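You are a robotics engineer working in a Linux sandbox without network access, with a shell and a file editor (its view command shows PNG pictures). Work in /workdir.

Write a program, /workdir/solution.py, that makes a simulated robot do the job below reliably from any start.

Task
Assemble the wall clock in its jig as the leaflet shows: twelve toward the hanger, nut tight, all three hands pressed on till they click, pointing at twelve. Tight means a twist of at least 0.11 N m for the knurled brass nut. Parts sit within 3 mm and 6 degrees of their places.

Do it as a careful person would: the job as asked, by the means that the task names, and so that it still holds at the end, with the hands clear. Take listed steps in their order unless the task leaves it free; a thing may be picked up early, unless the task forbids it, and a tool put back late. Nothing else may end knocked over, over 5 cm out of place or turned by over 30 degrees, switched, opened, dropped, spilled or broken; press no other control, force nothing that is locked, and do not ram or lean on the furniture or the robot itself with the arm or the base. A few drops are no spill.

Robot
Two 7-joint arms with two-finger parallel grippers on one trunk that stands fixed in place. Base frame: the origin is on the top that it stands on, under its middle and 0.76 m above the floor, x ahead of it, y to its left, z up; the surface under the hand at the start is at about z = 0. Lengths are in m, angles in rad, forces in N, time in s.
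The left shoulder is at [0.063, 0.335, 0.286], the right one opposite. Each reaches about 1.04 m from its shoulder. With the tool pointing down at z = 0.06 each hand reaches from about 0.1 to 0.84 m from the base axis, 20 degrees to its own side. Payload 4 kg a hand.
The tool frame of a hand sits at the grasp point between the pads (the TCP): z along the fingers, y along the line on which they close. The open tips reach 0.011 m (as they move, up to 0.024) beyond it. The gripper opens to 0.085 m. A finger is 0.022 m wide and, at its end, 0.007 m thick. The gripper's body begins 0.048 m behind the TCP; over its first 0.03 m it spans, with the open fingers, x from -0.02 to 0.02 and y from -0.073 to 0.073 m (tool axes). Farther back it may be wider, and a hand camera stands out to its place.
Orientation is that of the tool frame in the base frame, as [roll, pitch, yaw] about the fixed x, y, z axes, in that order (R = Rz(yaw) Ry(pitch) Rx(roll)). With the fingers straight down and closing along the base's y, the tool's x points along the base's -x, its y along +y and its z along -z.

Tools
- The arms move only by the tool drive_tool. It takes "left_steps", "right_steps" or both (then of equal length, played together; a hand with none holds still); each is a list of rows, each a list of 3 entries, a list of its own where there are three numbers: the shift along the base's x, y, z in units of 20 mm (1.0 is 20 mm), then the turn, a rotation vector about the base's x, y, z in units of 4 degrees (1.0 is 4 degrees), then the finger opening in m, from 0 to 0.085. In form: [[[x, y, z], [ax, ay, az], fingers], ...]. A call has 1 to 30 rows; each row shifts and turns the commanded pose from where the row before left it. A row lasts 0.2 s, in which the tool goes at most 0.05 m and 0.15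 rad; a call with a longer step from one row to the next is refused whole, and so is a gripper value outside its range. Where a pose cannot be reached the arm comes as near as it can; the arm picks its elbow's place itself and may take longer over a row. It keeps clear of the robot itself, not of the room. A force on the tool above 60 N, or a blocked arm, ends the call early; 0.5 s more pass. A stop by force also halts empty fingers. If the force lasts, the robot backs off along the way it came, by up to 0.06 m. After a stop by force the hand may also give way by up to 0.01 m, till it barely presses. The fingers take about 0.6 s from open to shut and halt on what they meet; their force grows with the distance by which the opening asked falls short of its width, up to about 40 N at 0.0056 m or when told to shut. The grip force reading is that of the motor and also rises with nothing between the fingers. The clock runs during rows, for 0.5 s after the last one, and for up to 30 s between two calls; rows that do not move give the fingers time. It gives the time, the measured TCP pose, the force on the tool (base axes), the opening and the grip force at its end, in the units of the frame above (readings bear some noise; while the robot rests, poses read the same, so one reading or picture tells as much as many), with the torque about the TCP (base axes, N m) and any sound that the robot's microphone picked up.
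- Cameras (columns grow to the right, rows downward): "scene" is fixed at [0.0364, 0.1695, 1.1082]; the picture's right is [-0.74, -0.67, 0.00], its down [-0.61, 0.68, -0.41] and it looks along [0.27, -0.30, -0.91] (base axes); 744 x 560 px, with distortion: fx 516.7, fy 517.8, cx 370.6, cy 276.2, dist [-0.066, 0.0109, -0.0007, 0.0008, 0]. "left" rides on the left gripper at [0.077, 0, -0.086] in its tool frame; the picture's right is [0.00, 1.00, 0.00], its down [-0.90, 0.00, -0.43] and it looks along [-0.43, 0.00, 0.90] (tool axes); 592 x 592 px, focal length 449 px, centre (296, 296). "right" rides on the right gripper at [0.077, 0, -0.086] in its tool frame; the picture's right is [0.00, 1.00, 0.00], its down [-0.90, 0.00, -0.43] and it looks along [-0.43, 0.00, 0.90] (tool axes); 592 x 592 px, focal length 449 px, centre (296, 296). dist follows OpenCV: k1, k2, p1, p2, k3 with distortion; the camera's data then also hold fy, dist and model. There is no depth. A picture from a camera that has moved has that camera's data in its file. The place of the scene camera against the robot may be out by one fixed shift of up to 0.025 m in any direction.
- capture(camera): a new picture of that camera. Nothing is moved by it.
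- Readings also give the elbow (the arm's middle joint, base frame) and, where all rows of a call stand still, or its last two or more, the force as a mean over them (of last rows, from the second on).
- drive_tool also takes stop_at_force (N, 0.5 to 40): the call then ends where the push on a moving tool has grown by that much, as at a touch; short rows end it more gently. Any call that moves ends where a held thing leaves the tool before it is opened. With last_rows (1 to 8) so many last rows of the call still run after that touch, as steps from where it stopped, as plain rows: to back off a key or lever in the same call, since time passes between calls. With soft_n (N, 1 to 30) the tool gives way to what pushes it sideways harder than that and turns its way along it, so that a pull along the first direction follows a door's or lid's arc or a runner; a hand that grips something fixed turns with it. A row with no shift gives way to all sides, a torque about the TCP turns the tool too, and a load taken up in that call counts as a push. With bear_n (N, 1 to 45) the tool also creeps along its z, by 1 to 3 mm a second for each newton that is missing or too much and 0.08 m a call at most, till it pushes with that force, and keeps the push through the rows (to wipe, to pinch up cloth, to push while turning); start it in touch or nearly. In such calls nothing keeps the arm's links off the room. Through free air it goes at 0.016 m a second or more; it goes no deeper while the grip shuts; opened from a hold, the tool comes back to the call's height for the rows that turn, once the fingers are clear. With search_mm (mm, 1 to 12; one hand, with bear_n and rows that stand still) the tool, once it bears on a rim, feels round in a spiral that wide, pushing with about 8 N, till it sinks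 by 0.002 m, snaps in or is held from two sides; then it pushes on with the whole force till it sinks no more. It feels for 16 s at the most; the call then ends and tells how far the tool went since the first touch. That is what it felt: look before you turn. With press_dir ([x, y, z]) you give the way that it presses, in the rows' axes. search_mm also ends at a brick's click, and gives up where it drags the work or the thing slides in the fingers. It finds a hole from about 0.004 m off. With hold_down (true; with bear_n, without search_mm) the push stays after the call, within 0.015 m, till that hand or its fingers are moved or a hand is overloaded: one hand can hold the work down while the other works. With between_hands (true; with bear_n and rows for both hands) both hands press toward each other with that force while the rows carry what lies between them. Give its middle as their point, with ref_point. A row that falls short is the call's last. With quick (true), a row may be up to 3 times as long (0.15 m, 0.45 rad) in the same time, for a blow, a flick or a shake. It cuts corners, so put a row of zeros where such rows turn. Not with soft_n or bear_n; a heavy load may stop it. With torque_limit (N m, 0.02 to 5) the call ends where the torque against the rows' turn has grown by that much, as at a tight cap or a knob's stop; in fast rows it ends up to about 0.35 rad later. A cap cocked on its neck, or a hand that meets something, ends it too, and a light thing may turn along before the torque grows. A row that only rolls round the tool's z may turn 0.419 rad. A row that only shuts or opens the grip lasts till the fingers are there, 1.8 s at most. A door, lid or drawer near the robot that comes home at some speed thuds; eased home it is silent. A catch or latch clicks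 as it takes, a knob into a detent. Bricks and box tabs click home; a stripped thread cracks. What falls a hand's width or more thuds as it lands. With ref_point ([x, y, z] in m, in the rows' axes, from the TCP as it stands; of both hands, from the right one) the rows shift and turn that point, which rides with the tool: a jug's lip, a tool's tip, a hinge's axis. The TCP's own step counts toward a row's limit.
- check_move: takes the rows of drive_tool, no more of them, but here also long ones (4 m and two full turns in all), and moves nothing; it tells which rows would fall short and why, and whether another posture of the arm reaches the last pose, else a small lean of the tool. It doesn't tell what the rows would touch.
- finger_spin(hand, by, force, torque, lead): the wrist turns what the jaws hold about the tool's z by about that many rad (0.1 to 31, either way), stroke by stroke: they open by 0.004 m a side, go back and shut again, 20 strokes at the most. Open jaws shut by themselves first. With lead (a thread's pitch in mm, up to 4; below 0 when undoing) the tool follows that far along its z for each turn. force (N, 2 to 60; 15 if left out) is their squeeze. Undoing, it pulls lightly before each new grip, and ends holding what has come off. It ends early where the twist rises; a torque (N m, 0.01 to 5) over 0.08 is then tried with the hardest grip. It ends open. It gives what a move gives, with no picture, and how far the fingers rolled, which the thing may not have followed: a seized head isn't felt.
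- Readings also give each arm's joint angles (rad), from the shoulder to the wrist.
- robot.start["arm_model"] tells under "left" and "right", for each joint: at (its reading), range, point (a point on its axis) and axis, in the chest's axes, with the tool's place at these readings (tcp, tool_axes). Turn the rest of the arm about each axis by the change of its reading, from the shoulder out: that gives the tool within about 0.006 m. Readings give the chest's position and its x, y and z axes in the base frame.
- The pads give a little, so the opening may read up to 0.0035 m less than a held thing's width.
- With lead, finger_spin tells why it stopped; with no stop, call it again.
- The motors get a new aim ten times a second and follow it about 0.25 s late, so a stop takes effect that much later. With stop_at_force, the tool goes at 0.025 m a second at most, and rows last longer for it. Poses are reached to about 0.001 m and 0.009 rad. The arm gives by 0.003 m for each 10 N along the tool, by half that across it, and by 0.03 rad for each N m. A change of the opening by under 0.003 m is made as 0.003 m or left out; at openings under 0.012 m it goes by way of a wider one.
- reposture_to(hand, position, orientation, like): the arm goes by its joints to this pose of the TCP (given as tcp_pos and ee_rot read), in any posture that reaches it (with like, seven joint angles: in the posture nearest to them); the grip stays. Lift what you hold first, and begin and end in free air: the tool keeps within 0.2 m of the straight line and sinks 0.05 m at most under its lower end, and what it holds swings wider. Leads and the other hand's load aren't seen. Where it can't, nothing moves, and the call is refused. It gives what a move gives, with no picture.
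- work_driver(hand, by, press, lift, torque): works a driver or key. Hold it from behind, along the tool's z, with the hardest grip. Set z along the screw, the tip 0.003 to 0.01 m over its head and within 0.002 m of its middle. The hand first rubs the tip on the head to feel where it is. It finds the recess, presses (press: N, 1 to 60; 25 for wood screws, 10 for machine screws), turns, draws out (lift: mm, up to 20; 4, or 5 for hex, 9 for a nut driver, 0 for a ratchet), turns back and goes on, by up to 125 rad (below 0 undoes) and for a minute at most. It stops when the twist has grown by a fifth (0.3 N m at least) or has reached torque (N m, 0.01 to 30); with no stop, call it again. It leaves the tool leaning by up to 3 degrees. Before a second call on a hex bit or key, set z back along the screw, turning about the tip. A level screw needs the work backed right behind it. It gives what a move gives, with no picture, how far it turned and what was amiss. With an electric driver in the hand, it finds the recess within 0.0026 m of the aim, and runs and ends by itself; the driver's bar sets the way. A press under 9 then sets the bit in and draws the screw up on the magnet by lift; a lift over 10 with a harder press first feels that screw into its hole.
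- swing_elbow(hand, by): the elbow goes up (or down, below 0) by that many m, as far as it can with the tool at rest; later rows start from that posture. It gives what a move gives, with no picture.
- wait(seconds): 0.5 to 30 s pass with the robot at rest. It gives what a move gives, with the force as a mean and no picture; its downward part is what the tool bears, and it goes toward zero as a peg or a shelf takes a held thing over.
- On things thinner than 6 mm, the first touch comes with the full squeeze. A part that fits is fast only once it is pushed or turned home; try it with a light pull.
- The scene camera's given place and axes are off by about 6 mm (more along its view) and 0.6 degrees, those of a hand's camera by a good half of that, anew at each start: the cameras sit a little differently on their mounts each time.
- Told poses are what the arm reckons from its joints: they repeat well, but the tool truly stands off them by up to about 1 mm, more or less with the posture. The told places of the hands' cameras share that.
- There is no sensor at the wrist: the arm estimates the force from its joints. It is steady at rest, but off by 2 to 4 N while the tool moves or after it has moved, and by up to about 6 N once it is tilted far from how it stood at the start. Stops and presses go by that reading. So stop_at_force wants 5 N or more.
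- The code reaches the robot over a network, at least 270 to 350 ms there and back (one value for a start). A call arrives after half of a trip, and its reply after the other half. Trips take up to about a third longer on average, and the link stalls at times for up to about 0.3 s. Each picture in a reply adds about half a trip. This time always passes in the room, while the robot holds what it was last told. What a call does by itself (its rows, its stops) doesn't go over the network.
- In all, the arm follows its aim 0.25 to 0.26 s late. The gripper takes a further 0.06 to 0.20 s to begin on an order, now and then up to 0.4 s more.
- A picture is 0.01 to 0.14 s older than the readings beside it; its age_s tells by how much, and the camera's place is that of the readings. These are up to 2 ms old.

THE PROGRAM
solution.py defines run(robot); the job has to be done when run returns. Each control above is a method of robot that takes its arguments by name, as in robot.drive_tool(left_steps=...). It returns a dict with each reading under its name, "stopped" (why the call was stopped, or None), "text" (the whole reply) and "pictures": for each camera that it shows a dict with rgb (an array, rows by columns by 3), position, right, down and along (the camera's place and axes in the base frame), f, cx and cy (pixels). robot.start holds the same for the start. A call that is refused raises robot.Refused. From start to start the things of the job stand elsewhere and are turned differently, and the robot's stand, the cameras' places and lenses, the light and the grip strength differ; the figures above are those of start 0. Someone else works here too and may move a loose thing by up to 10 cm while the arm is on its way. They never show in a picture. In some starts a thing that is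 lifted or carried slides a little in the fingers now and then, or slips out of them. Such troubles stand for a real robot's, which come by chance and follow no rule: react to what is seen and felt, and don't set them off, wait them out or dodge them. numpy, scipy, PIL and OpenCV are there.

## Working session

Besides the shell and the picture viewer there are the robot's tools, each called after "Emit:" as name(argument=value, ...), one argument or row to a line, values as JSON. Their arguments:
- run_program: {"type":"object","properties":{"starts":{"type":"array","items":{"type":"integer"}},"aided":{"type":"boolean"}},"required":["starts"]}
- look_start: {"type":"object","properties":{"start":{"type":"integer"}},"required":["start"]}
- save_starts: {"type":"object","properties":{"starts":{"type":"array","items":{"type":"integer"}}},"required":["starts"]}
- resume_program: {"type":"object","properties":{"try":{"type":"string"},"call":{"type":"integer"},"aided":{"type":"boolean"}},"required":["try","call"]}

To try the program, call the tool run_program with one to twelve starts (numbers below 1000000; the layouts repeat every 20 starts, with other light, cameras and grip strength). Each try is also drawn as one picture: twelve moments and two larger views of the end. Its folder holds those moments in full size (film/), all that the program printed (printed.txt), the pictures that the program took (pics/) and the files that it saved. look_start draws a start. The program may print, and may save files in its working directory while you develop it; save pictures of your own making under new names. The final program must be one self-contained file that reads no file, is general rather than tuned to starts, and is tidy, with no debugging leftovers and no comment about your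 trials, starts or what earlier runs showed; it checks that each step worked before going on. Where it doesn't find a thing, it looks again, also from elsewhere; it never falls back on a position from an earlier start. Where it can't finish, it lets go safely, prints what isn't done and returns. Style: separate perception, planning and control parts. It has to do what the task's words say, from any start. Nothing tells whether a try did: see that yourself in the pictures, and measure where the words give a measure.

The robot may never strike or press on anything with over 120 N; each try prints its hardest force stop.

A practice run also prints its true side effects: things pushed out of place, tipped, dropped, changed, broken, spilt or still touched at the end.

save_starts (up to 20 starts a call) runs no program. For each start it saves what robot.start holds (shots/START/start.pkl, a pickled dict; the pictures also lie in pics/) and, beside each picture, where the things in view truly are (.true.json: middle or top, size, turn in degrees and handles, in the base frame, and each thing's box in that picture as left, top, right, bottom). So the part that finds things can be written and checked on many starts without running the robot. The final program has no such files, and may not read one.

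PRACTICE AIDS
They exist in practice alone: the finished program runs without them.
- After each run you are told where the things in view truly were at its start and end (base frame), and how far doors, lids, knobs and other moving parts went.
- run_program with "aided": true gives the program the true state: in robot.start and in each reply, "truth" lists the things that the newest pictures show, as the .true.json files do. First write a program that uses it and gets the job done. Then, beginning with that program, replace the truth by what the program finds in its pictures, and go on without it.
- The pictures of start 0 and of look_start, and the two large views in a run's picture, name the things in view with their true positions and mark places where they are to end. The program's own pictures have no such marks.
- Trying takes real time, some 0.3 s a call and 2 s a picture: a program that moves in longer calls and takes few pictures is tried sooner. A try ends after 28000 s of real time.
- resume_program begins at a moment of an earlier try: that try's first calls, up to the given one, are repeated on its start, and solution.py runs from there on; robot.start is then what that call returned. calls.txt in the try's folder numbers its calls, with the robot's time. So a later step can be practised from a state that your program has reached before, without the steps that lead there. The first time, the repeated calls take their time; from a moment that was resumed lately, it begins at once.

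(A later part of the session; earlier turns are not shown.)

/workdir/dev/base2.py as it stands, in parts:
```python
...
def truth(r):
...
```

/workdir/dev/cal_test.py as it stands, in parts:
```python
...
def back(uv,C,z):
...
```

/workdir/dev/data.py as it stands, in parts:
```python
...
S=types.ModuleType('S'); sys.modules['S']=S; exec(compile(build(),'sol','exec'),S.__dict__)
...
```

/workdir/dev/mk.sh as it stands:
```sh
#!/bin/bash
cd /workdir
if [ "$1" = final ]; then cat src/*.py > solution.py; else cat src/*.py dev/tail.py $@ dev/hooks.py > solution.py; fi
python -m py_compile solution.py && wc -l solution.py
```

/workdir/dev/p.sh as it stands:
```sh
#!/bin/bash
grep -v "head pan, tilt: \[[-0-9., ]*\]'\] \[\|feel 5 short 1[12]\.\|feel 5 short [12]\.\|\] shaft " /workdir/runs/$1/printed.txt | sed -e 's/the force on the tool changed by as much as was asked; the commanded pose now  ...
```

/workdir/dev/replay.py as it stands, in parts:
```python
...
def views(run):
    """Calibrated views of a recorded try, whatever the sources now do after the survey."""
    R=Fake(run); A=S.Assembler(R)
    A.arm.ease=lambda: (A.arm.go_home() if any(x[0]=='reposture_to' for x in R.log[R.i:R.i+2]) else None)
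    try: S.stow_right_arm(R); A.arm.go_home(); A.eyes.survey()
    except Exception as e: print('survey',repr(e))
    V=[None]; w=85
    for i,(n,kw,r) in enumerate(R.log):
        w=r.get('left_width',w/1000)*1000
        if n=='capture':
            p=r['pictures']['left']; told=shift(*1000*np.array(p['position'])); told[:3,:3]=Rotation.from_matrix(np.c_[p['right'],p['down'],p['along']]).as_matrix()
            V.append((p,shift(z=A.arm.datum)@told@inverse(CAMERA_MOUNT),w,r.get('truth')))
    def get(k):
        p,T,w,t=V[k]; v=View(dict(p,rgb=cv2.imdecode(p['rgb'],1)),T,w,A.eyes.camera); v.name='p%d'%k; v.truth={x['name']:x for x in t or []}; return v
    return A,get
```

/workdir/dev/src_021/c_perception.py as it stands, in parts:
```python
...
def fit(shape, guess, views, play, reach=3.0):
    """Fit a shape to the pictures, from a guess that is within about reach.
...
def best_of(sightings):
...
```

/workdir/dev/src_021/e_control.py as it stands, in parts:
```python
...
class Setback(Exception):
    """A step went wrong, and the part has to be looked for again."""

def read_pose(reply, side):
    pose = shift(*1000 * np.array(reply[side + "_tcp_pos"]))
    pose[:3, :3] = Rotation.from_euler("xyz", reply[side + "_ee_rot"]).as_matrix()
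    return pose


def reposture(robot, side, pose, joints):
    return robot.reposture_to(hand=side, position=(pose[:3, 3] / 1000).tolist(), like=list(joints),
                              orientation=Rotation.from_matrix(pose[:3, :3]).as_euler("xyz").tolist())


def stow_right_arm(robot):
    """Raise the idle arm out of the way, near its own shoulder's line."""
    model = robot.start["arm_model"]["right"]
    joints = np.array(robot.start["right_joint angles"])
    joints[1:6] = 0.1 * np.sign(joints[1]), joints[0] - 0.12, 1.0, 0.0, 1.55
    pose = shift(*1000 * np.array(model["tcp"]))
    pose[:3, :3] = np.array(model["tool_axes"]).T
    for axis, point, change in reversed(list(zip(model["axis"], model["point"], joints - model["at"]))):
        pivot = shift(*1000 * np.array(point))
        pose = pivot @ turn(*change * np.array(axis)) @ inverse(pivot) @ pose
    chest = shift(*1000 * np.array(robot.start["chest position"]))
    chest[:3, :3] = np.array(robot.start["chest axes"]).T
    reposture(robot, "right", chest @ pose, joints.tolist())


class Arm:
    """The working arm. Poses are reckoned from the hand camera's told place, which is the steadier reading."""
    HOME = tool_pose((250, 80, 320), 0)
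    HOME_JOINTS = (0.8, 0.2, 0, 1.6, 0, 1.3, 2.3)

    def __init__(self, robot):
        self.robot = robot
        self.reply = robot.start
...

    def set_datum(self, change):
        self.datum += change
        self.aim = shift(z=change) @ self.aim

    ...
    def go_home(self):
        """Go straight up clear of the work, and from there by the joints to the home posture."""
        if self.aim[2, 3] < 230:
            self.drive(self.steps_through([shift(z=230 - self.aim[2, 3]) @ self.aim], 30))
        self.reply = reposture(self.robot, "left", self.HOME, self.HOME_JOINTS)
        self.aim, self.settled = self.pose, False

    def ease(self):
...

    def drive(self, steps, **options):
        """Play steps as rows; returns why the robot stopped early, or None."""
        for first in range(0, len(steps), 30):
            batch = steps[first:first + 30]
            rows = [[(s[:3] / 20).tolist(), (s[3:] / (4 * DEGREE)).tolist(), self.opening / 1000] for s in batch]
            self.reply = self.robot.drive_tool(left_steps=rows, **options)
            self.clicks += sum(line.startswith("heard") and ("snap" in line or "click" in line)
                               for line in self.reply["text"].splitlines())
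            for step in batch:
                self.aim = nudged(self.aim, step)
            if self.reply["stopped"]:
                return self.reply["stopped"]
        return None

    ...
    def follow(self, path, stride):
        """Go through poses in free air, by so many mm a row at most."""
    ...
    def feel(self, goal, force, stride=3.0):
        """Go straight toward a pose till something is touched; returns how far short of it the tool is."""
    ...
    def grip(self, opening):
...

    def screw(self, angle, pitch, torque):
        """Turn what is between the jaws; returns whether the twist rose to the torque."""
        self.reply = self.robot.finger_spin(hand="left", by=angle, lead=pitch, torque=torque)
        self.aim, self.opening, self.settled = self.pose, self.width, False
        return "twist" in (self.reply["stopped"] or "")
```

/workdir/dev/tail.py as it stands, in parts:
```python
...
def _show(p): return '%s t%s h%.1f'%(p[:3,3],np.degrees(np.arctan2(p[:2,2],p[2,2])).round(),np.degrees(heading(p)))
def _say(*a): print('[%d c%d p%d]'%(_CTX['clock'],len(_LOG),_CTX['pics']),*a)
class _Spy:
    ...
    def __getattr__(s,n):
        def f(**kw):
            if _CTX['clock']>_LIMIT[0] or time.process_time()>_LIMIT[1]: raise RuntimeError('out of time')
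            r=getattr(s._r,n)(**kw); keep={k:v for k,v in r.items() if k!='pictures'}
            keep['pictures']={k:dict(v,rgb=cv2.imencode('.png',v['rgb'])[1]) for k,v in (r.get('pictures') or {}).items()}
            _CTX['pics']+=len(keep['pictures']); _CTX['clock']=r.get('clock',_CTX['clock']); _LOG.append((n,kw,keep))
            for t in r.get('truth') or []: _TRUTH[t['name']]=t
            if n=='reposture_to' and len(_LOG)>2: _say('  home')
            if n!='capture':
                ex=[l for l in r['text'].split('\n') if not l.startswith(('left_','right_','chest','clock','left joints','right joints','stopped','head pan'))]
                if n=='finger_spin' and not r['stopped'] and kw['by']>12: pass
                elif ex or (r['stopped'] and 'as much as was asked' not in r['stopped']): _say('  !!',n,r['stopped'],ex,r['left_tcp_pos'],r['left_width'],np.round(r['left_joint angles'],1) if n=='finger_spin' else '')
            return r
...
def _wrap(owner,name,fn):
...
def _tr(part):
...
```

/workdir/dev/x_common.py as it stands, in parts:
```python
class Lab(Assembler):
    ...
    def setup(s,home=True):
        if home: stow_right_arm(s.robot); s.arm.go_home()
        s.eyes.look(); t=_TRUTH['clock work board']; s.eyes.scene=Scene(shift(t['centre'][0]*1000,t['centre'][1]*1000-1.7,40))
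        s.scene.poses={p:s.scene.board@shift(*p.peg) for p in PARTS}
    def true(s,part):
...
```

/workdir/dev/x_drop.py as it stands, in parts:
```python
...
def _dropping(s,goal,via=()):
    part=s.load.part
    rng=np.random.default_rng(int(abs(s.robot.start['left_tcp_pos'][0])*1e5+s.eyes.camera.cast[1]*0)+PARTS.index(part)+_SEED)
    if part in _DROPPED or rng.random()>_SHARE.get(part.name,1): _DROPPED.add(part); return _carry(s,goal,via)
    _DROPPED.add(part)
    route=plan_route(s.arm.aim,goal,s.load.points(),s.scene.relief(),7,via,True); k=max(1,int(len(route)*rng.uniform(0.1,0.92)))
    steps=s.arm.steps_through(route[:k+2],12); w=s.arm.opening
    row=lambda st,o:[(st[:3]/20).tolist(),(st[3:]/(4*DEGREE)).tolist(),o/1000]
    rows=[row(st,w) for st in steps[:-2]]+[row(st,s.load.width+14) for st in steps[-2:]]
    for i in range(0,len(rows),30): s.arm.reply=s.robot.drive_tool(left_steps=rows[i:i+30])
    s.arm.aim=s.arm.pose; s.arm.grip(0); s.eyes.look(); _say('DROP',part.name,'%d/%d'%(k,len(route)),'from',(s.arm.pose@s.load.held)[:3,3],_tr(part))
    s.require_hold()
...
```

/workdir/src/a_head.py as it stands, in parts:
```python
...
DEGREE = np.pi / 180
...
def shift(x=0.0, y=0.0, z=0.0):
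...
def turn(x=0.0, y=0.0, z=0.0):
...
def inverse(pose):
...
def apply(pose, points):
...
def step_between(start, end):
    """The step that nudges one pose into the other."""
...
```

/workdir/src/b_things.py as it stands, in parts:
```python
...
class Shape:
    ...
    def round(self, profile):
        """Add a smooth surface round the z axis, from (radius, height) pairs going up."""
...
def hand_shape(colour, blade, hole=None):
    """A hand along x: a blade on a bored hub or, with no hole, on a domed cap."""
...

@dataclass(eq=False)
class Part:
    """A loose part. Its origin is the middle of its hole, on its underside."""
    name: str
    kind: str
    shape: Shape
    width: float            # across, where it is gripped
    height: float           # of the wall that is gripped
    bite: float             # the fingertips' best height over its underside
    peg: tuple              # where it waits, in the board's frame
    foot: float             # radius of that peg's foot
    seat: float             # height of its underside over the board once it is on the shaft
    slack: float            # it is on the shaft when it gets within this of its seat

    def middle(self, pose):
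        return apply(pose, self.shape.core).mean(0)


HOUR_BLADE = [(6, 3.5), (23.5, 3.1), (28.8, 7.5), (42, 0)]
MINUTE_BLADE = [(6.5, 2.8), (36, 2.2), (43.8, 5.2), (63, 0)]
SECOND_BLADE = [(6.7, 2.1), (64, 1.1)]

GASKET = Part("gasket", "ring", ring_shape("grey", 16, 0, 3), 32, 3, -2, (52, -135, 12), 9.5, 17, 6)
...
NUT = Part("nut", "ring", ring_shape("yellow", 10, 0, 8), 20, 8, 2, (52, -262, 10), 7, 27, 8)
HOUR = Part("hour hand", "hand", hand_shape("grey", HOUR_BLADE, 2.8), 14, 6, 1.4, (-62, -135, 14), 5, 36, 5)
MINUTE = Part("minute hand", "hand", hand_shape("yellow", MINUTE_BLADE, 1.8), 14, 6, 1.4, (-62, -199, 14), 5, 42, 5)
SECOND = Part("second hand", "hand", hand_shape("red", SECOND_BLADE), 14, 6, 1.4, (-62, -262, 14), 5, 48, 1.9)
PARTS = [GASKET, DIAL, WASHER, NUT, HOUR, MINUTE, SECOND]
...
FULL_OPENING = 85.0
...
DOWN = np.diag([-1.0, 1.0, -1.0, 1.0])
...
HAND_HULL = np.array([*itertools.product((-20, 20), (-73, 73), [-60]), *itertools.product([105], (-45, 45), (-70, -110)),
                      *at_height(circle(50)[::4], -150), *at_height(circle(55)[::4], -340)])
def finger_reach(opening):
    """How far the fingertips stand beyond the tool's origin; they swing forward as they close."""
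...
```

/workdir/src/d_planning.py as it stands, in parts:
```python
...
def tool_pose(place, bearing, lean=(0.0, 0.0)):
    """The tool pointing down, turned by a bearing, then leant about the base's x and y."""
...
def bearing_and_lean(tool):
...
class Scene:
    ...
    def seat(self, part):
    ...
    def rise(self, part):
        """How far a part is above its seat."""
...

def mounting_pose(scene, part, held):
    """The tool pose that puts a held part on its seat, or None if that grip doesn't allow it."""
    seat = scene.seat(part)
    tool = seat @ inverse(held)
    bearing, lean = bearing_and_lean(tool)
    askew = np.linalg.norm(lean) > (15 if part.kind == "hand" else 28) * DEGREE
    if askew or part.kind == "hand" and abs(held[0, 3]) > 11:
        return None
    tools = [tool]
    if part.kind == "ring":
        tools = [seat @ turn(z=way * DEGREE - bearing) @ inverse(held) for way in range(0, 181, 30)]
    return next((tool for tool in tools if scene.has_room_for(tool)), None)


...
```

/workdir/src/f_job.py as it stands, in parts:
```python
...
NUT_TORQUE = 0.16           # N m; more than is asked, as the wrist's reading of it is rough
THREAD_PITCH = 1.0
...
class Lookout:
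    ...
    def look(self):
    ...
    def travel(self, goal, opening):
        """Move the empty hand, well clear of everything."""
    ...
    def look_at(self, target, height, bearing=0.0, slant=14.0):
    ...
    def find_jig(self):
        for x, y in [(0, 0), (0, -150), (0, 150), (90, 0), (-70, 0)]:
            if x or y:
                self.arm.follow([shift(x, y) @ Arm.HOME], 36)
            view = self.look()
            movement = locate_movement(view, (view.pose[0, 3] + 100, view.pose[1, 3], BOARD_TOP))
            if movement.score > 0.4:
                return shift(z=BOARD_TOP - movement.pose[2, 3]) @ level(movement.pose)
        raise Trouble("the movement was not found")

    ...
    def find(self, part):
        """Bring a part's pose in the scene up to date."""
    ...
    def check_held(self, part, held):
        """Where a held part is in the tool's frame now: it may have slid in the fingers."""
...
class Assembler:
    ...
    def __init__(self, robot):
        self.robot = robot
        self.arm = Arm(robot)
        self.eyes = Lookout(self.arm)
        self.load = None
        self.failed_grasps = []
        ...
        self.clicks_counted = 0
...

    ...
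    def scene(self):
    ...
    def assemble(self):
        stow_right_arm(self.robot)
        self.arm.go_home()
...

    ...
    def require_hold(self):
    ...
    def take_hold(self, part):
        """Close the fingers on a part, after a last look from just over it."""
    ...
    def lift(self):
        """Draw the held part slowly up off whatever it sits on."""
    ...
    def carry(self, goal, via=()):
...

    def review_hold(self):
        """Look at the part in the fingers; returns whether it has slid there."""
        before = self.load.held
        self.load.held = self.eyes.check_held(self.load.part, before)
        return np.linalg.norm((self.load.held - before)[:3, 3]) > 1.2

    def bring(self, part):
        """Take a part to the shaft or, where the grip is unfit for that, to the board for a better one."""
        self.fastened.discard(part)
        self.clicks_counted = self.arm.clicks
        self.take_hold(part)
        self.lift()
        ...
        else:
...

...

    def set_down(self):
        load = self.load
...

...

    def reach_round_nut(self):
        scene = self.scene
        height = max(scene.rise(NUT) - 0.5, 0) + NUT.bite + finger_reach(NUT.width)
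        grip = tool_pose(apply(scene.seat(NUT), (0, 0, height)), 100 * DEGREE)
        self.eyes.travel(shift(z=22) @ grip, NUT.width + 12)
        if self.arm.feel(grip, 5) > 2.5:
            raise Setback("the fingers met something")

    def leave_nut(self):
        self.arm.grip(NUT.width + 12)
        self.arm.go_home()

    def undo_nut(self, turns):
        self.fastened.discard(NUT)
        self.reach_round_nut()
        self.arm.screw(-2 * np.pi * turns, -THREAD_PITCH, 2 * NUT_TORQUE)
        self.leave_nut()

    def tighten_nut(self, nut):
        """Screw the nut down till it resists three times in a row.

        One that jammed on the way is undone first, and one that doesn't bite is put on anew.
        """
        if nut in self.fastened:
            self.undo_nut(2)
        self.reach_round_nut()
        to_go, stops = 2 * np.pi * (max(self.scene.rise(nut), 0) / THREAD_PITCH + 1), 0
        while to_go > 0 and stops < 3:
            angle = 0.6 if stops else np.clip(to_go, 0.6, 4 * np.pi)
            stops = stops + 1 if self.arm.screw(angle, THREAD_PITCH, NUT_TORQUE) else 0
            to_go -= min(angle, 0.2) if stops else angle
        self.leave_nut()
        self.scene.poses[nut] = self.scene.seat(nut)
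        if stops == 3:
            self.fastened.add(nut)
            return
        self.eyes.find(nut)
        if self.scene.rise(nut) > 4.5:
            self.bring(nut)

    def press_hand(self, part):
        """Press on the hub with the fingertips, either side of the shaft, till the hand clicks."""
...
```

View /workdir/view/a.png

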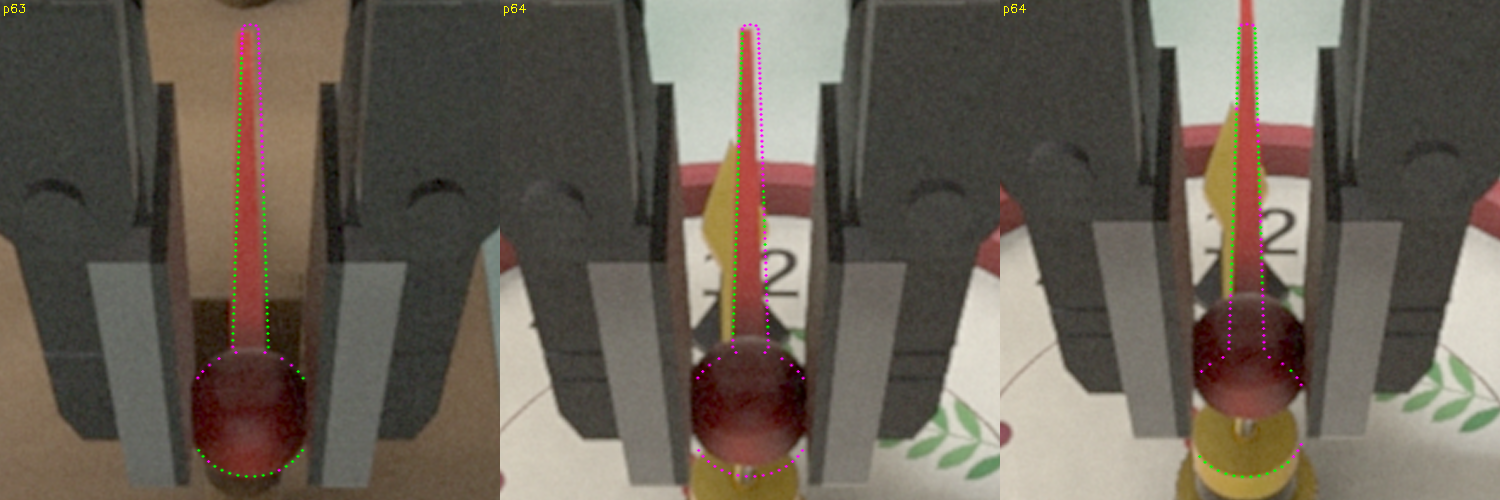

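```bash
cd /workdir/dev; cat > t13.py <<'E'
from replay import *
import itertools
res={}
for run,ks in [('022_start202',(62,63)),('022_start210',(56,57)),('022_start207',(56,57))]:
    A,get=views(run)
    for k in ks:
        v=get(k); t=v.truth.get('second hand')
        if not t: continue
        g=shift(*(A.scene.board@shift(*SECOND.peg))[:2,3],t['centre'][2]*1000-4)
        for a,b,L in itertools.product((1.8,2.1),(0.4,0.6,0.8,1.1),(64,)):
            sh=hand_shape('red',[(6.7,a),(L,b)])
            f=best_of([fit(sh,g@turn(y=p*DEGREE),[v],(2,2,.7,3,4)) for p in (0,4)])
            res.setdefault((a,b,L),[]).append(f.score)
for k,v in res.items(): print(k,np.round(v,2).tolist(),'%.3f'%np.mean(v))
E
python t13.py
```

```text
(1.8, 0.4, 64) [0.64, 0.56, 0.7, 0.51, 0.74, 0.62] 0.629
(1.8, 0.6, 64) [0.62, 0.54, 0.68, 0.49, 0.71, 0.6] 0.606
(1.8, 0.8, 64) [0.68, 0.57, 0.73, 0.52, 0.77, 0.63] 0.651
(1.8, 1.1, 64) [0.68, 0.59, 0.73, 0.55, 0.77, 0.63] 0.658
(2.1, 0.4, 64) [0.64, 0.56, 0.7, 0.53, 0.74, 0.62] 0.633
(2.1, 0.6, 64) [0.63, 0.53, 0.68, 0.51, 0.72, 0.59] 0.610
(2.1, 0.8, 64) [0.68, 0.58, 0.74, 0.54, 0.77, 0.63] 0.656
(2.1, 1.1, 64) [0.67, 0.58, 0.73, 0.56, 0.77, 0.63] 0.656
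```

```bash
cd /workdir; cat > dev/ed.py <<'E'
B,C,P,K,J=['/workdir/src/%s.py'%n for n in ('b_things','c_perception','d_planning','e_control','f_job')]
def sub(f,a,b):
    s=open(f).read(); assert s.count(a)==1,(f,a,s.count(a)); open(f,'w').write(s.replace(a,b))
def between(f,a,b,new):
    s=open(f).read(); i=s.index(a); j=s.index(b,i) if b else len(s); open(f,'w').write(s[:i]+new+s[j:])
E
cd dev; python - <<'E'
from ed import *
sub(B,'5, 48, 1.9)','5, 48, 2.7)')
# control
between(K,'def read_pose','    def set_datum','''def read_pose(reply, side):
    pose = shift(*1000 * np.array(reply[side + "_tcp_pos"]))
    pose[:3, :3] = Rotation.from_euler("xyz", reply[side + "_ee_rot"]).as_matrix()
    return pose


class Arm:
    """One arm with its gripper."""

    def __init__(self, robot, side):
        self.robot, self.side = robot, side
        self.reply = robot.start
        self.opening = FULL_OPENING
        self.aim = read_pose(self.reply, side)  # the pose last commanded
        self.clicks = 0                         # how many have been heard
        self.settled = False                    # at rest in free air after a move long enough to be followed

    @property
    def pose(self):
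        return read_pose(self.reply, self.side)

    @property
    def width(self):
        return 1000 * self.reply[self.side + "_width"]

    def reposture(self, pose, joints):
        """Go to a pose by the joints, in the posture nearest to the given one."""
        angles = Rotation.from_matrix(pose[:3, :3]).as_euler("xyz")
        self.reply = self.robot.reposture_to(hand=self.side, position=(pose[:3, 3] / 1000).tolist(),
                                             orientation=angles.tolist(), like=[float(q) for q in joints])
        self.aim, self.settled = self.pose, False

''')
s=open(K).read()
main=s[s.index('    def set_datum'):s.index('    def drive')]
screw=s[s.index('    def screw'):]
s=s.replace(main,'').replace(screw,'')
s=s.replace('self.robot.drive_tool(left_steps=rows, **options)','self.robot.drive_tool(**{self.side + "_steps": rows}, **options)')
s+='''
class WorkingArm(Arm):
    """The left arm. Its poses are reckoned from the hand camera's told place, the steadier reading."""
    HOME = tool_pose((250, 80, 320), 0)
    HOME_JOINTS = (0.8, 0.2, 0, 1.6, 0, 1.3, 2.3)

    def __init__(self, robot):
        super().__init__(robot, "left")
        self.datum = 0.0        # added to heights so that they agree with the board's top as felt
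        self.offsets = []       # from the tool's own reading to the one by the camera

    @property
    def pose(self):
        offset = np.mean(self.offsets, axis=0) if self.offsets else np.zeros(3)
        return shift(*offset) @ shift(z=self.datum) @ super().pose

    @property
    def at_ease(self):
        """Whether the joints are still about as at home, with the elbow up and the wrist not wound round."""
        joints = self.reply["left_joint angles"]
        winding = joints[6] + bearing_and_lean(self.pose)[0] - self.HOME_JOINTS[6]
        return joints[1] > 0 and abs(joints[2]) < 0.7 and abs(winding) < 1.5

'''+main.replace('''        self.reply = reposture(self.robot, "left", self.HOME, self.HOME_JOINTS)
        self.aim, self.settled = self.pose, False
''','''        self.reposture(self.HOME, self.HOME_JOINTS)
''')+screw+'''

class HelpingArm(Arm):
    """The right arm, which waits out of the way unless a clock hand has to be turned over."""

    def __init__(self, robot):
        super().__init__(robot, "right")
        self.stowed_joints = joints = np.array(robot.start["right_joint angles"])
        joints[1:6] = 0.1 * np.sign(joints[1]), joints[0] - 0.12, 1.0, 0.0, 1.55

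    def pose_at(self, joints):
        start = self.robot.start
        model = start["arm_model"][self.side]
        pose = shift(*1000 * np.array(model["tcp"]))
        pose[:3, :3] = np.array(model["tool_axes"]).T
        for axis, point, change in reversed(list(zip(model["axis"], model["point"], joints - model["at"]))):
            pivot = shift(*1000 * np.array(point))
            pose = pivot @ turn(*change * np.array(axis)) @ inverse(pivot) @ pose
        chest = shift(*1000 * np.array(start["chest position"]))
        chest[:3, :3] = np.array(start["chest axes"]).T
        return chest @ pose

    def stow(self):
        self.reposture(self.pose_at(self.stowed_joints), self.stowed_joints)
'''
open(K,'w').write(s)
sub(J,'self.arm = Arm(robot)\n','self.arm = WorkingArm(robot)\n        self.helper = HelpingArm(robot)\n')
sub(J,'        self.robot = robot\n','')
sub(J,'stow_right_arm(self.robot)','self.helper.stow()')
sub(J,'Arm.HOME','self.arm.HOME')
# nut
between(J,'    def reach_round_nut','    def press_hand','''    def reach_round_nut(self):
        self.eyes.travel(shift(z=30) @ nut_grip(self.scene), NUT.width + 12)

    def turn_nut(self, angle, torque):
        """Turn the nut from a fresh hold low round it; returns whether it resisted."""
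        self.arm.grip(NUT.width + 12)
        if self.arm.feel(shift(z=max(angle, 0) / (2 * np.pi) * THREAD_PITCH) @ nut_grip(self.scene), 5) > 4:
            raise Setback("the fingers met something")
        return self.arm.screw(angle, np.sign(angle) * THREAD_PITCH, torque)

    def leave_nut(self):
        self.arm.grip(NUT.width + 12)
        self.arm.go_home()

    def undo_nut(self, turns):
        self.fastened.discard(NUT)
        self.reach_round_nut()
        self.turn_nut(-2 * np.pi * turns, 2 * NUT_TORQUE)
        self.leave_nut()

    def tighten_nut(self, nut):
        """Screw the nut down till it resists three times in a row.

        One that jammed on the way is undone first, and one that doesn't bite is put on anew.
        """
        if nut in self.fastened:
            self.undo_nut(2)
        self.reach_round_nut()
        to_go, stops = 2 * np.pi * (max(self.scene.rise(nut), 0) / THREAD_PITCH + 1), 0
        while to_go > 0 and stops < 3:
            angle = 0.6 if stops else np.clip(to_go, 0.6, 4 * np.pi)
            stops = stops + 1 if self.turn_nut(angle, NUT_TORQUE) else 0
            to_go -= min(angle, 0.2) if stops else angle
        self.leave_nut()
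        self.scene.poses[nut] = self.scene.seat(nut)
        if stops == 3:
            self.fastened.add(nut)
            return
        self.eyes.find(nut)
        if self.scene.rise(nut) > 4.5:
            self.bring(nut)

''')
sub(P,'def mounting_pose','''def nut_grip(scene):
    """The tool round the nut, with the fingertips just clear of the washer."""
    return tool_pose(apply(scene.seat(NUT), (0, 0, NUT.bite + 0.5 + finger_reach(NUT.width))), 100 * DEGREE)


def mounting_pose''')
between(J,'    def review_hold','    def bring','''    def review_hold(self):
        """Look at the part in the fingers; returns whether it has slid there."""
        load, before = self.load, self.load.held
        load.held = self.eyes.check_held(load.part, before)
        if np.linalg.norm((load.held - before)[:3, 3]) > 2.5:   # what lies under it may mislead: look again beside that
            self.arm.follow([shift(z=8) @ self.arm.aim, shift(0, -25, 8) @ self.arm.aim], 8)
            self.require_hold()
            load.held = self.eyes.check_held(load.part, before)
        return np.linalg.norm((load.held - before)[:3, 3]) > 1.2

''')
open(P,'a').write('''

@dataclass
class Handover:
    """How a clock hand is turned over: the helper takes its blade, rolls it, and gives it back."""
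    offer: np.ndarray       # the working tool as it offers the hand
    roll: list              # the helping tool's poses, from taking the blade to holding it upright
    upright: np.ndarray     # the hand's pose after that
    retake: np.ndarray      # the working tool as it takes the hub again


def plan_handover(scene, held):
    """The handover for a hand held by its hub, or None unless its blade points away from the camera."""
    if held[0, 0] > -np.cos(15 * DEGREE):
        return None
    upright = shift(scene.board[0, 3] + 55, 0, 125) @ turn(z=-95 * DEGREE) @ turn(y=-45 * DEGREE)
    angle = np.arctan2(-held[2, 1], -held[2, 2])
    blade = shift(19 + finger_reach(0), 0, 5.15) @ turn(y=-np.pi / 2) @ turn(z=np.sign(angle) * np.pi / 2)
    roll = [upright @ turn(x=a) @ blade for a in np.linspace(angle, 0, 25)]
    retake = upright @ shift(z=finger_reach(HOUR.width) - 4) @ DOWN
    return Handover(upright @ turn(x=angle) @ inverse(held), roll, upright, retake)
''')
sub(J,'    def set_down(self):','''    def turn_over(self, plan):
        """Pass the held hand's blade to the other arm, which rolls it upright, and take its hub back."""
        arm, helper, load = self.arm, self.helper, self.load
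        self.carry(plan.offer)
        try:
            helper.reposture(plan.roll[0] @ shift(z=-120), helper.REACHING_JOINTS)
            helper.opening = 24
            helper.follow([plan.roll[0] @ shift(z=-60), plan.roll[0]], 12)
            helper.grip(0)
            if helper.width < 0.4:
                raise Setback("the other hand missed its blade")
            arm.grip(30)
            arm.follow([arm.aim @ shift(z=-25)], 10)
            helper.follow(plan.roll, 10)
            arm.follow([plan.retake @ shift(z=-25), plan.retake], 10)
            arm.grip(0)
            load.held, load.width = inverse(plan.retake) @ plan.upright, load.part.width
        finally:
            helper.grip(24)
            helper.follow([helper.aim @ shift(z=-120)], 15)
            helper.stow()
        self.require_hold()

    def set_down(self):''')
sub(K,'''turned over."""
''','''turned over."""
    REACHING_JOINTS = (-0.3, 0.2, 0, 2.2, 0, 1.0, 0)
''')
E
cd /workdir; sed -i 's/stow_right_arm(s.robot)/s.helper.stow()/' dev/x_common.py; sed -i 's/S.stow_right_arm(R)/A.helper.stow()/' dev/replay.py; sed -i 's/s\.robot\./s.arm.robot./g' dev/x_drop.py
python - <<'E'
s=open('/workdir/dev/tail.py').read()
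s=s.replace("def _say(*a): print('[%d c%d p%d]'%(_CTX['clock'],len(_LOG),_CTX['pics']),*a)","""import builtins; _DBG=open('dbg.txt','w')
def _say(*a): builtins.print('[%d c%d p%d]'%(_CTX['clock'],len(_LOG),_CTX['pics']),*a,file=_DBG,flush=True)
def print(*a,**k): _say('>>',*a); builtins.print(*a,**k) if 'again' not in str(a) else None""")
s=s.replace("if n=='reposture_to' and len(_LOG)>2: _say('  home')","if n=='reposture_to' and len(_LOG)>2: _say('  home',kw['hand'])")
open('/workdir/dev/tail.py','w').write(s)
s=open('/workdir/dev/p.sh').read().replace('/workdir/runs/$1/printed.txt','$(ls /workdir/runs/$1/dbg.txt /workdir/runs/$1/printed.txt 2>/dev/null | head -1)')
open('/workdir/dev/p.sh','w').write(s)
E
cat > dev/x3.py <<'E'

def _js(a): return np.round(a.reply[a.side+'_joint angles'],2).tolist(), a.reply[a.side+'_elbow']
_wrap(Arm,'follow',lambda r,s,*a:_say('   ',s.side,_show(s.pose),_js(s),'F',s.reply[s.side+'_force'],'w%.1f'%s.width))
_wrap(Arm,'grip',lambda r,s,*a:_say('   grip',s.side,'F',s.reply[s.side+'_force'],'w%.1f'%s.width))
_wrap(Arm,'reposture',lambda r,s,*a:_say('   rep',s.side,_show(s.pose),_js(s)))
class Assembler(Lab):
    def assemble(s):
        s.setup()
        part=MINUTE
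        s.eyes.views=[]; s.eyes.still_there=lambda p:True
        s.scene.poses[part]=s.true(part)@shift(z=0); s.scene.poses[part][2,3]=54.3
        s.take_hold(part); s.lift()
        real=s.load.held; s.load.held=real@shift(z=6)@turn(x=np.pi-0.01)
        plan=plan_handover(s.scene,s.load.held)
        old=s.helper.grip
        def g(o): old(o); s.arm.robot.capture(camera='scene'); s.eyes.look()
        s.helper.grip=g
        s.turn_over(plan); s.set_down(); s.eyes.look_at(s.scene.poses[part][:3,3],200); _say(_tr(part)); s.done=PARTS
E
dev/mk.sh dev/x_common.py dev/x3.py
```

```text
1783 solution.py
```

Emit:
run_program(
  starts=[202],
  aided=true,
)

```text
start 202: the program ran to its end; ended at 79 s after 34 calls; force stops 1, the hardest at 72 N; side effects: none; picture: runs/023_start202/film.png
truly, at the start (base frame, m): rubber gasket middle [0.307, -0.005, 0.054], turned -90.0 degrees; berry clock dial middle [0.255, 0.33, 0.057], turned -55.0 degrees; steel washer middle [0.307, -0.07, 0.053], turned -90.0 degrees; knurled brass nut middle [0.307, -0.132, 0.054], turned -90.0 degrees; hour hand middle [0.21, -0.005, 0.057], turned -90.0 degrees; minute hand middle [0.221, -0.069, 0.057], turned -90.0 degrees; second hand middle [0.221, -0.132, 0.058], turned -90.0 degrees; leaflet middle [0.58, -0.115, 0.373], turned -90.0 degrees; press screw middle [0.67, 0.319, 0.203], turned to 0.0 degrees (shut 0.0, open 1620.0); drying box door middle [0.451, -0.076, 0.127], turned to 0.0 degrees (shut 0.0, open 110.0); press ram middle [0.67, 0.3, 0.101], slid to 0.0 (shut 0.0, open 0.036); drying box knob middle [0.444, -0.254, 0.08], turned to -35.0 degrees (shut -35.0, open 35.0); drying box plug middle [0.37, -0.448, 0.16], turned 180.0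 degrees; press plate middle [0.67, 0.3, 0.069], slid to -0.0 (shut 0.0, open 0.014); drying box cord middle [0.421, -0.39, 0.031]; clock work board middle [0.255, 0.13, 0.03], turned -90.0 degrees
truly, at the end (base frame, m): rubber gasket middle [0.307, -0.005, 0.054], turned -90.0 degrees; berry clock dial middle [0.255, 0.33, 0.057], turned -55.0 degrees; steel washer middle [0.307, -0.07, 0.053], turned -90.0 degrees; knurled brass nut middle [0.307, -0.132, 0.054], turned -90.0 degrees; hour hand middle [0.21, -0.005, 0.057], turned -90.0 degrees; minute hand middle [0.282, 0.042, 0.043], turned 176.0 degrees; second hand middle [0.221, -0.132, 0.058], turned -90.0 degrees; drying box door middle [0.451, -0.076, 0.127], turned to 0.0 degrees (shut 0.0, open 110.0); clock movement middle [0.268, 0.13, 0.066], turned -90.0 degrees; clock work board middle [0.255, 0.13, 0.03], turned -90.0 degrees; drying box knob middle [0.444, -0.254, 0.08], turned to -35.0 degrees (shut -35.0, open 35.0); leaflet middle [0.584, -0.114, 0.373], turned -89.0 degrees; drying box cord middle [0.421, -0.39, 0.031]; drying box plug middle [0.37, -0.448, 0.16], turned 180.0 degrees
truly, parts that move: press screw turns from 0 (shut) to 1620 (open) degrees: 0 at the start, 0 to 0 on the way, 0 at the end; drying box door turns from 0 (shut) to 110 (open) degrees: 0 at the start, 0 to 0 on the way, 0 at the end; press ram slides from 0 (shut) to 36 (open) mm: 0 at the start, 0 to 0 on the way, 0 at the end; drying box knob turns from -35 (shut) to 35 (open) degrees: -35 at the start, -35 to -35 on the way, -35 at the end; press plate slides from 0 (shut) to 14 (open) mm: -0 at the start, -0 to -0 on the way, -0 at the end
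Stopped: stopped in row 2 (right hand): the arm was blocked (upper arm on something outside); the commanded pose is now the measured one
Not fitted: gasket, dial, washer, nut, hour hand, minute hand, second hand
```

```bash
cd /workdir; dev/p.sh 023_start202 1 60 220
```

```text
[2 c1 p0] rep right [ 515.7 -288.8 581.7] t[151. 173.] h154.2 ([-0.49, 0.1, -0.62, 1.0, 0.02, 1.55, 2.64], [0.093, -0.3551, 0.7048])
[5 c2 p0] rep left [249.7 79.9 320.2] t[-180. 180.] h-179.8 ([0.65, 0.03, -0.27, 1.79, 0.01, 1.33, 2.21], [0.072, 0.3281, 0.7058])
[11 c5 p2] left [193.1 -70.3 98.7] t[-180. 180.] h179.9 ([1.06, 0.56, -0.26, 1.88, 0.21, 0.73, 1.7], [0.1727, 0.1392, 0.643]) F [-2.3, -0.7, 0.9] w28.8
[12 c6 p2] left [193. -70.4 92.7] t[-180. 180.] h179.9 ([1.06, 0.57, -0.26, 1.89, 0.22, 0.71, 1.7], [0.175, 0.1351, 0.6408]) F [0.1, -0.3, 0.5] w28.8
[15 c8 p2] grip left F [1.3, -0.7, 2.0] w13.9
[16 c9 p2] left [192.9 -70.2 87.8] t[-180. 180.] h179.9 ([1.06, 0.58, -0.26, 1.9, 0.22, 0.7, 1.69], [0.176, 0.132, 0.6389]) F [-0.2, -0.2, 1.6] w13.9
[27 c11 p2] left [313. 14.3 138.4] t[-175. -135.] h85.1 ([0.0, 0.54, -0.44, 2.35, -1.47, 0.53, -0.46], [0.2721, 0.3359, 0.6491]) F [0.7, -1.9, 1.6] w13.9
[36 c12 p2] home right
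[36 c12 p2] rep right [ 299.9 -118.5 236. ] t[175. 135.] h174.4 ([-0.19, 0.08, -0.17, 2.41, 2.09, -0.93, 0.7], [0.0902, -0.342, 0.7049])
[39 c13 p2] right [306.6 -32.9 151.2] t[175. 135.] h174.6 ([0.07, 0.42, -0.32, 2.48, 1.37, -0.58, 1.25], [0.231, -0.323, 0.67]) F [-3.4, 0.3, 3.2] w23.6
[40 c14 p2] grip right F [-4.4, 1.9, 3.9] w1.5
[43 c17 p4] grip left F [1.5, -1.8, 1.4] w30.1
[44 c18 p4] left [314.3 31.5 156.4] t[-175. -135.] h84.9 ([-0.04, 0.46, -0.41, 2.35, -1.33, 0.6, -0.57], [0.246, 0.3438, 0.663]) F [0.3, -0.8, 0.0] w30.1
[50 c19 p4] right [307.6 -25.8 159.1] t[175. 135.] h-4.9 ([-0.26, 0.51, -0.81, 2.45, 1.3, -0.32, -1.84], [0.2529, -0.3891, 0.6549]) F [-3.4, 0.6, 1.9] w1.5
[51 c20 p4] left [311.8 14.1 138.7] t[-175. -135.] h84.9 ([0.0, 0.53, -0.44, 2.35, -1.46, 0.54, -0.46], [0.2709, 0.3359, 0.6502]) F [0.6, -0.7, 1.8] w30.1
[53 c21 p4] grip left F [-2.1, 0.0, 1.5] w13.9
[54 c22 p4] grip right F [-3.3, 0.3, 2.1] w23.9
[57 c25 p6] !! drive_tool stopped in row 2 (right hand): the arm was blocked (upper arm on something outside) ['the right upper arm leant on something, up to 40 N', 'stops so far: 1'] [0.3114, 0.0166, 0.1392] 0.0139 
[57 c25 p6] >> Stopped: stopped in row 2 (right hand): the arm was blocked (upper arm on something outside)
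[58 c26 p6] !! drive_tool None ['the right upper arm leant on something, up to 12 N', 'stops so far: 1'] [0.3115, 0.0164, 0.1426] 0.0139 
[58 c26 p6] left [312.7 14.2 142.5] t[-175. -135.] h84.9 ([0.0, 0.52, -0.44, 2.35, -1.45, 0.54, -0.48], [0.267, 0.3359, 0.6522]) F [0.9, -0.8, 1.0] w13.9
[58 c26 p6] set down [262.5 38.3 43.8] t[-0. -0.] h0.0 [ 0. 0. -0.]
[66 c27 p6] !! drive_tool stopped in row 30 (right hand): the force on the tool passed its limit at 72 N (the readings are from after the stop) (hand on the other arm) ['the right upper arm leant on something, up to 17 N
[68 c28 p6] !! drive_tool the force on the tool changed by as much as was asked (hand on the other arm); the commanded pose now lies on the row's line, as far along as the tool got ['the right upper arm leant on somethin
[68 c28 p6] feel 5 short 79.8 F [0.8, 0.0, 1.7]
[70 c29 p6] !! drive_tool None ['stops so far: 2, the hardest at 72 N'] [0.2849, 0.0212, 0.0792] 0.0229 
[70 c29 p6] grip left F [1.7, -0.6, 2.3] w22.9
[71 c30 p6] !! drive_tool None ['stops so far: 2, the hardest at 72 N'] [0.2878, 0.028, 0.0999] 0.0229 
[71 c30 p6] left [289. 25.8 99.8] t[-171. -161.] h-92.2 ([0.4, 0.48, -0.31, 2.16, -0.46, 0.47, 1.36], [0.2402, 0.2589, 0.6601]) F [1.0, -1.1, -1.0] w22.9
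[72 c31 p6] !! drive_tool None ['stops so far: 2, the hardest at 72 N'] [0.2878, 0.028, 0.0998] 0.0288 
[72 c31 p6] grip left F [0.9, -1.1, -1.0] w28.8
[74 c32 p6] !! drive_tool None ['stops so far: 2, the hardest at 72 N'] [0.291, 0.0353, 0.1208] 0.0288 
[74 c32 p6] left [292.2 33.1 120.7] t[-171. -161.] h-92.2 ([0.38, 0.42, -0.3, 2.15, -0.44, 0.55, 1.35], [0.221, 0.2709, 0.67]) F [0.9, 0.8, -0.2] w28.8
[75 c33 p6] !! drive_tool None ['stops so far: 2, the hardest at 72 N'] [0.2909, 0.0355, 0.1301] 0.0288 
[75 c33 p6] left [292.1 33.3 130. ] t[-171. -161.] h-92.3 ([0.39, 0.4, -0.3, 2.14, -0.43, 0.58, 1.33], [0.213, 0.2739, 0.6739]) F [-0.2, 0.7, -0.5] w28.8
[79 c34 p6] !! drive_tool None ['stops so far: 2, the hardest at 72 N'] [0.2528, 0.1285, 0.2597] 0.0853 
[79 c34 p6] left [254. 126.3 259.6] t[ 180. -180.] h179.4 ([0.34, 0.0, -0.46, 2.02, 0.0, 1.11, 2.35], [0.0599, 0.337, 0.7072]) F [1.9, -0.3, 0.3] w85.3
[79 c34 p6] >> Not fitted: gasket, dial, washer, nut, hour hand, minute hand, second hand
[79 c34 p6] end cpu 5
```

View /workdir/runs/023_start202/film.png

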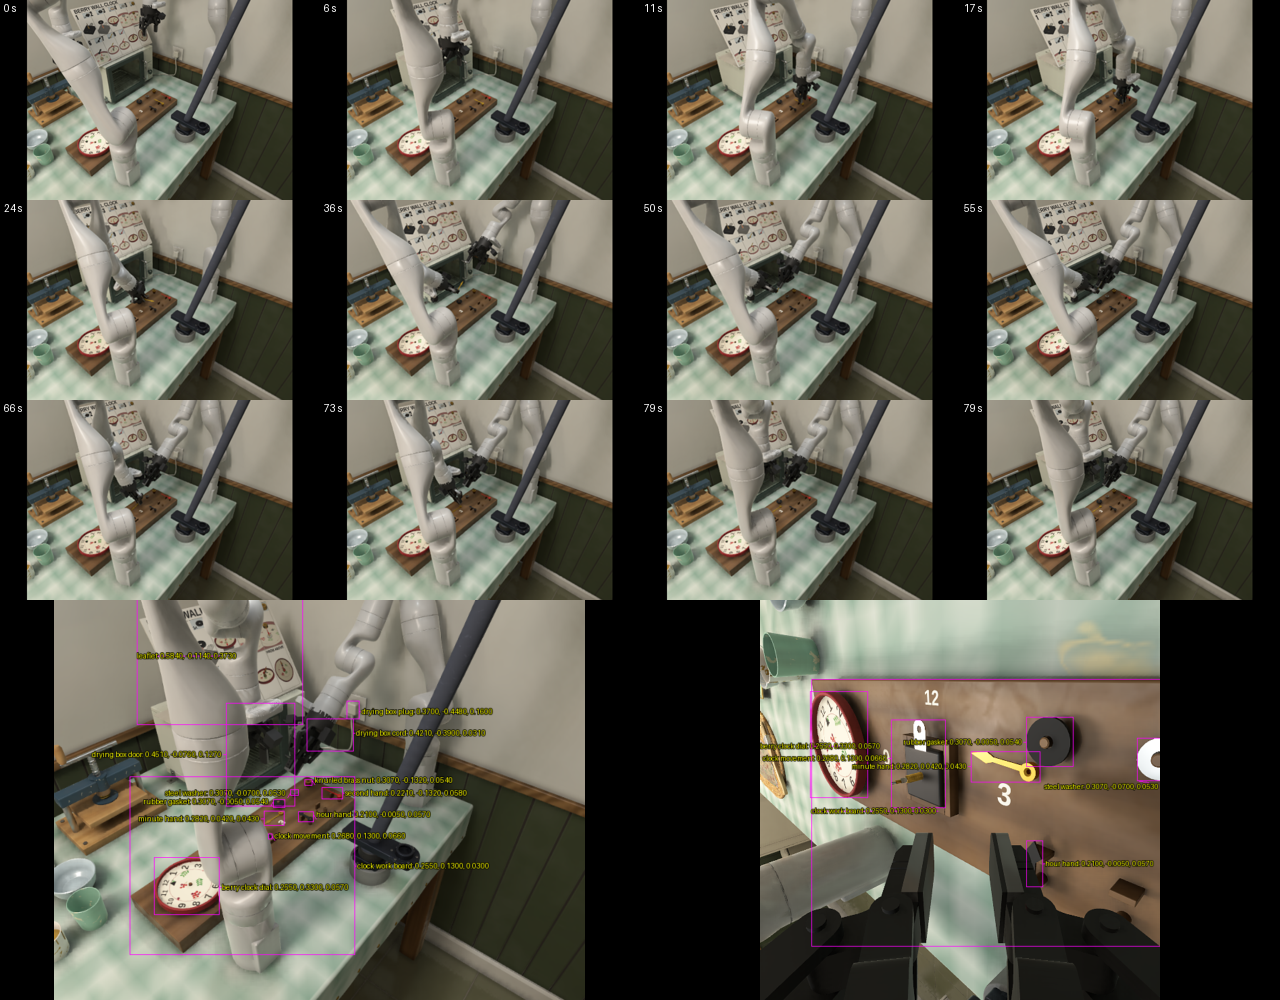

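```bash
cd /workdir/dev; cat > t14.py <<'E'
from data import *
np.set_printoptions(precision=2,suppress=True,linewidth=250)
seen=set()
for f in sorted(glob.glob('/workdir/shots/*/start.pkl'))[:20]:
    s=pickle.load(open(f,'rb')); print(np.array(s['right_joint angles']).round(1).tolist(),end=' ')
print()
st,L=pickle.load(open('/workdir/runs/023_start202/log.pkl','rb'))
class R: start=st
H=HelpingArm(R)
def ik(T,like):
    like=np.array(like,float)
    return least_squares(lambda q:np.r_[step_between(H.pose_at(q),T)*[1,1,1,200,200,200],(q-like)*1.0],like).x
def elbow(q):
    m=st['arm_model']['right']; P=shift(*1000*np.array(m['point'][3]))
    for axis,point,ch in reversed(list(zip(m['axis'],m['point'],q-m['at']))[:3]):
        pv=shift(*1000*np.array(point)); P=pv@turn(*ch*np.array(axis))@inverse(pv)@P
    return P[:3,3]+[0,0,286]
up=shift(310,10,130)@turn(z=-95*DEGREE)@turn(y=-45*DEGREE)
B=shift(19+finger_reach(0),0,5.15)@turn(y=-np.pi/2)
q={}
for psi in (-90,0,90):
    for back in (0,70):
        T=up@B@turn(z=psi*DEGREE)@shift(z=-back); q[psi,back]=ik(T,(0.5,0.4,0.1,2.4,-1.7,0.6,-0.3+psi*DEGREE*S.__dict__.get('SG',1))); print(psi,back,q[psi,back],elbow(q[psi,back]).round(),T[:3,0].round(1))
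def path(a,b):
    for t in np.linspace(0,1,7):
        x=a+t*(b-a); h=apply(H.pose_at(x),np.r_[HAND_HULL,[(0,0,24)]]); print('   ',H.pose_at(x)[:3,3].round(),'hull',h.min(0).round(),h.max(0).round(),'elbow',elbow(x).round())
mid=np.array([0.3,0.1,0.0,1.9,0,1.2,0.0])
path(H.stowed_joints,mid); print(); path(mid,q[90,70]);print(); path(mid,q[-90,70])
E
python t14.py
```

```text
[-2.2, -0.7, -1.2, 1.5, -0.7, 1.8, -2.2] [0.5, -0.0, 0.0, 1.7, 0.0, 1.5, 2.7] [-2.2, -0.8, -1.3, 1.8, -0.7, 1.6, -2.1] [-0.4, 0.2, -0.9, 1.5, 0.2, 1.5, 2.6] [-0.8, 0.3, -1.3, 1.7, 0.3, 1.4, 2.5] [0.5, 0.3, 1.0, 1.6, -0.3, 1.3, -2.6] [-0.4, 0.3, -1.0, 1.6, 0.3, 1.4, 2.5] [0.2, 0.1, -0.4, 1.5, 0.0, 1.5, 2.5] [-0.4, 0.3, -0.9, 1.7, 0.2, 1.3, 2.6] [-0.3, 0.3, -0.8, 1.6, 0.2, 1.3, 2.5] [-0.4, 0.3, -1.0, 1.5, 0.3, 1.4, 2.5] [0.5, -0.0, 0.0, 1.7, 0.0, 1.5, 2.6] [-0.4, 0.2, -0.9, 1.5, 0.2, 1.5, 2.7] [0.6, 0.3, 1.1, 1.5, -0.3, 1.5, -2.7] [-0.1, 0.3, -0.8, 1.5, 0.2, 1.4, 2.5] [-0.1, 0.3, -0.8, 1.5, 0.2, 1.4, 2.5] [-0.2, 0.3, -0.8, 1.6, 0.2, 1.3, 2.5] [-0.4, 0.4, -1.0, 1.6, 0.3, 1.3, 2.4] [-0.3, 0.3, -0.9, 1.6, 0.2, 1.4, 2.6] [-0.2, 0.3, -0.8, 1.6, 0.2, 1.3, 2.5] 
-90 0 [ 0.46  0.35  0.08  2.46 -1.69  0.71 -2.05] [ 194. -271.  681.] [-1.   0.1  0. ]
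-90 70 [ 0.38  0.16  0.21  2.45 -1.3   0.82 -2.33] [ 124. -310.  701.] [-1.   0.1  0. ]
0 0 [ 0.55  0.35  0.19  2.46 -1.68  0.76  2.66] [ 189. -258.  680.] [0.1 0.7 0.7]
0 70 [ 0.28  0.16  0.09  2.44 -1.3   0.8   2.37] [ 125. -317.  702.] [0.1 0.7 0.7]
90 0 [ 0.46  0.35  0.08  2.46 -1.69  0.71  1.1 ] [ 194. -271.  680.] [ 1.  -0.1  0. ]
90 70 [ 0.38  0.16  0.21  2.45 -1.3   0.82  0.81] [ 124. -310.  701.] [ 1.  -0.1  0. ]
    [ 516. -289.  581.] hull [ 306. -378.  560.] [ 527. -213.  905.] elbow [  92. -352.  705.]
    [ 509. -271.  524.] hull [ 328. -358.  502.] [ 546. -172.  857.] elbow [  95. -348.  705.]
    [ 494. -256.  466.] hull [ 340. -340.  443.] [ 548. -149.  806.] elbow [  98. -343.  705.]
    [ 470. -245.  411.] hull [ 346. -324.  387.] [ 530. -143.  754.] elbow [ 100. -338.  705.]
    [ 439. -237.  358.] hull [ 344. -308.  334.] [ 516. -127.  702.] elbow [ 101. -333.  705.]
    [ 400. -235.  309.] hull [ 336. -304.  285.] [ 507. -133.  650.] elbow [ 102. -328.  705.]
    [ 355. -237.  265.] hull [ 315. -312.  241.] [ 475. -160.  607.] elbow [ 102. -323.  705.]

    [ 355. -237.  265.] hull [ 315. -312.  241.] [ 475. -160.  607.] elbow [ 102. -323.  705.]
    [ 323. -190.  243.] hull [ 291. -298.  219.] [ 450. -125.  586.] elbow [ 106. -321.  704.]
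    [ 300. -147.  231.] hull [ 273. -310.  209.] [430. -96. 567.] elbow [ 109. -319.  704.]
    [ 287. -111.  226.] hull [ 264. -319.  205.] [416. -73. 547.] elbow [ 113. -317.  703.]
    [285. -84. 224.] hull [ 255. -328.  205.] [408. -58. 528.] elbow [ 117. -315.  703.]
    [292. -68. 221.] hull [ 248. -337.  203.] [403. -52. 510.] elbow [ 120. -313.  702.]
    [303. -66. 213.] hull [ 228. -344.  196.] [406. -49. 493.] elbow [ 124. -310.  701.]

    [ 355. -237.  265.] hull [ 315. -312.  241.] [ 475. -160.  607.] elbow [ 102. -323.  705.]
    [ 323. -190.  243.] hull [ 295. -298.  219.] [ 449. -126.  586.] elbow [ 106. -321.  704.]
    [ 300. -147.  231.] hull [ 246. -310.  209.] [ 423. -103.  567.] elbow [ 109. -319.  704.]
    [ 287. -111.  226.] hull [ 223. -319.  205.] [ 398. -100.  547.] elbow [ 113. -317.  703.]
    [285. -84. 224.] hull [ 212. -328.  205.] [382. -70. 528.] elbow [ 117. -315.  703.]
    [292. -68. 221.] hull [ 182. -337.  203.] [361. -52. 510.] elbow [ 120. -313.  702.]
    [303. -66. 213.] hull [ 189. -344.  196.] [344. -49. 493.] elbow [ 124. -310.  701.]
```

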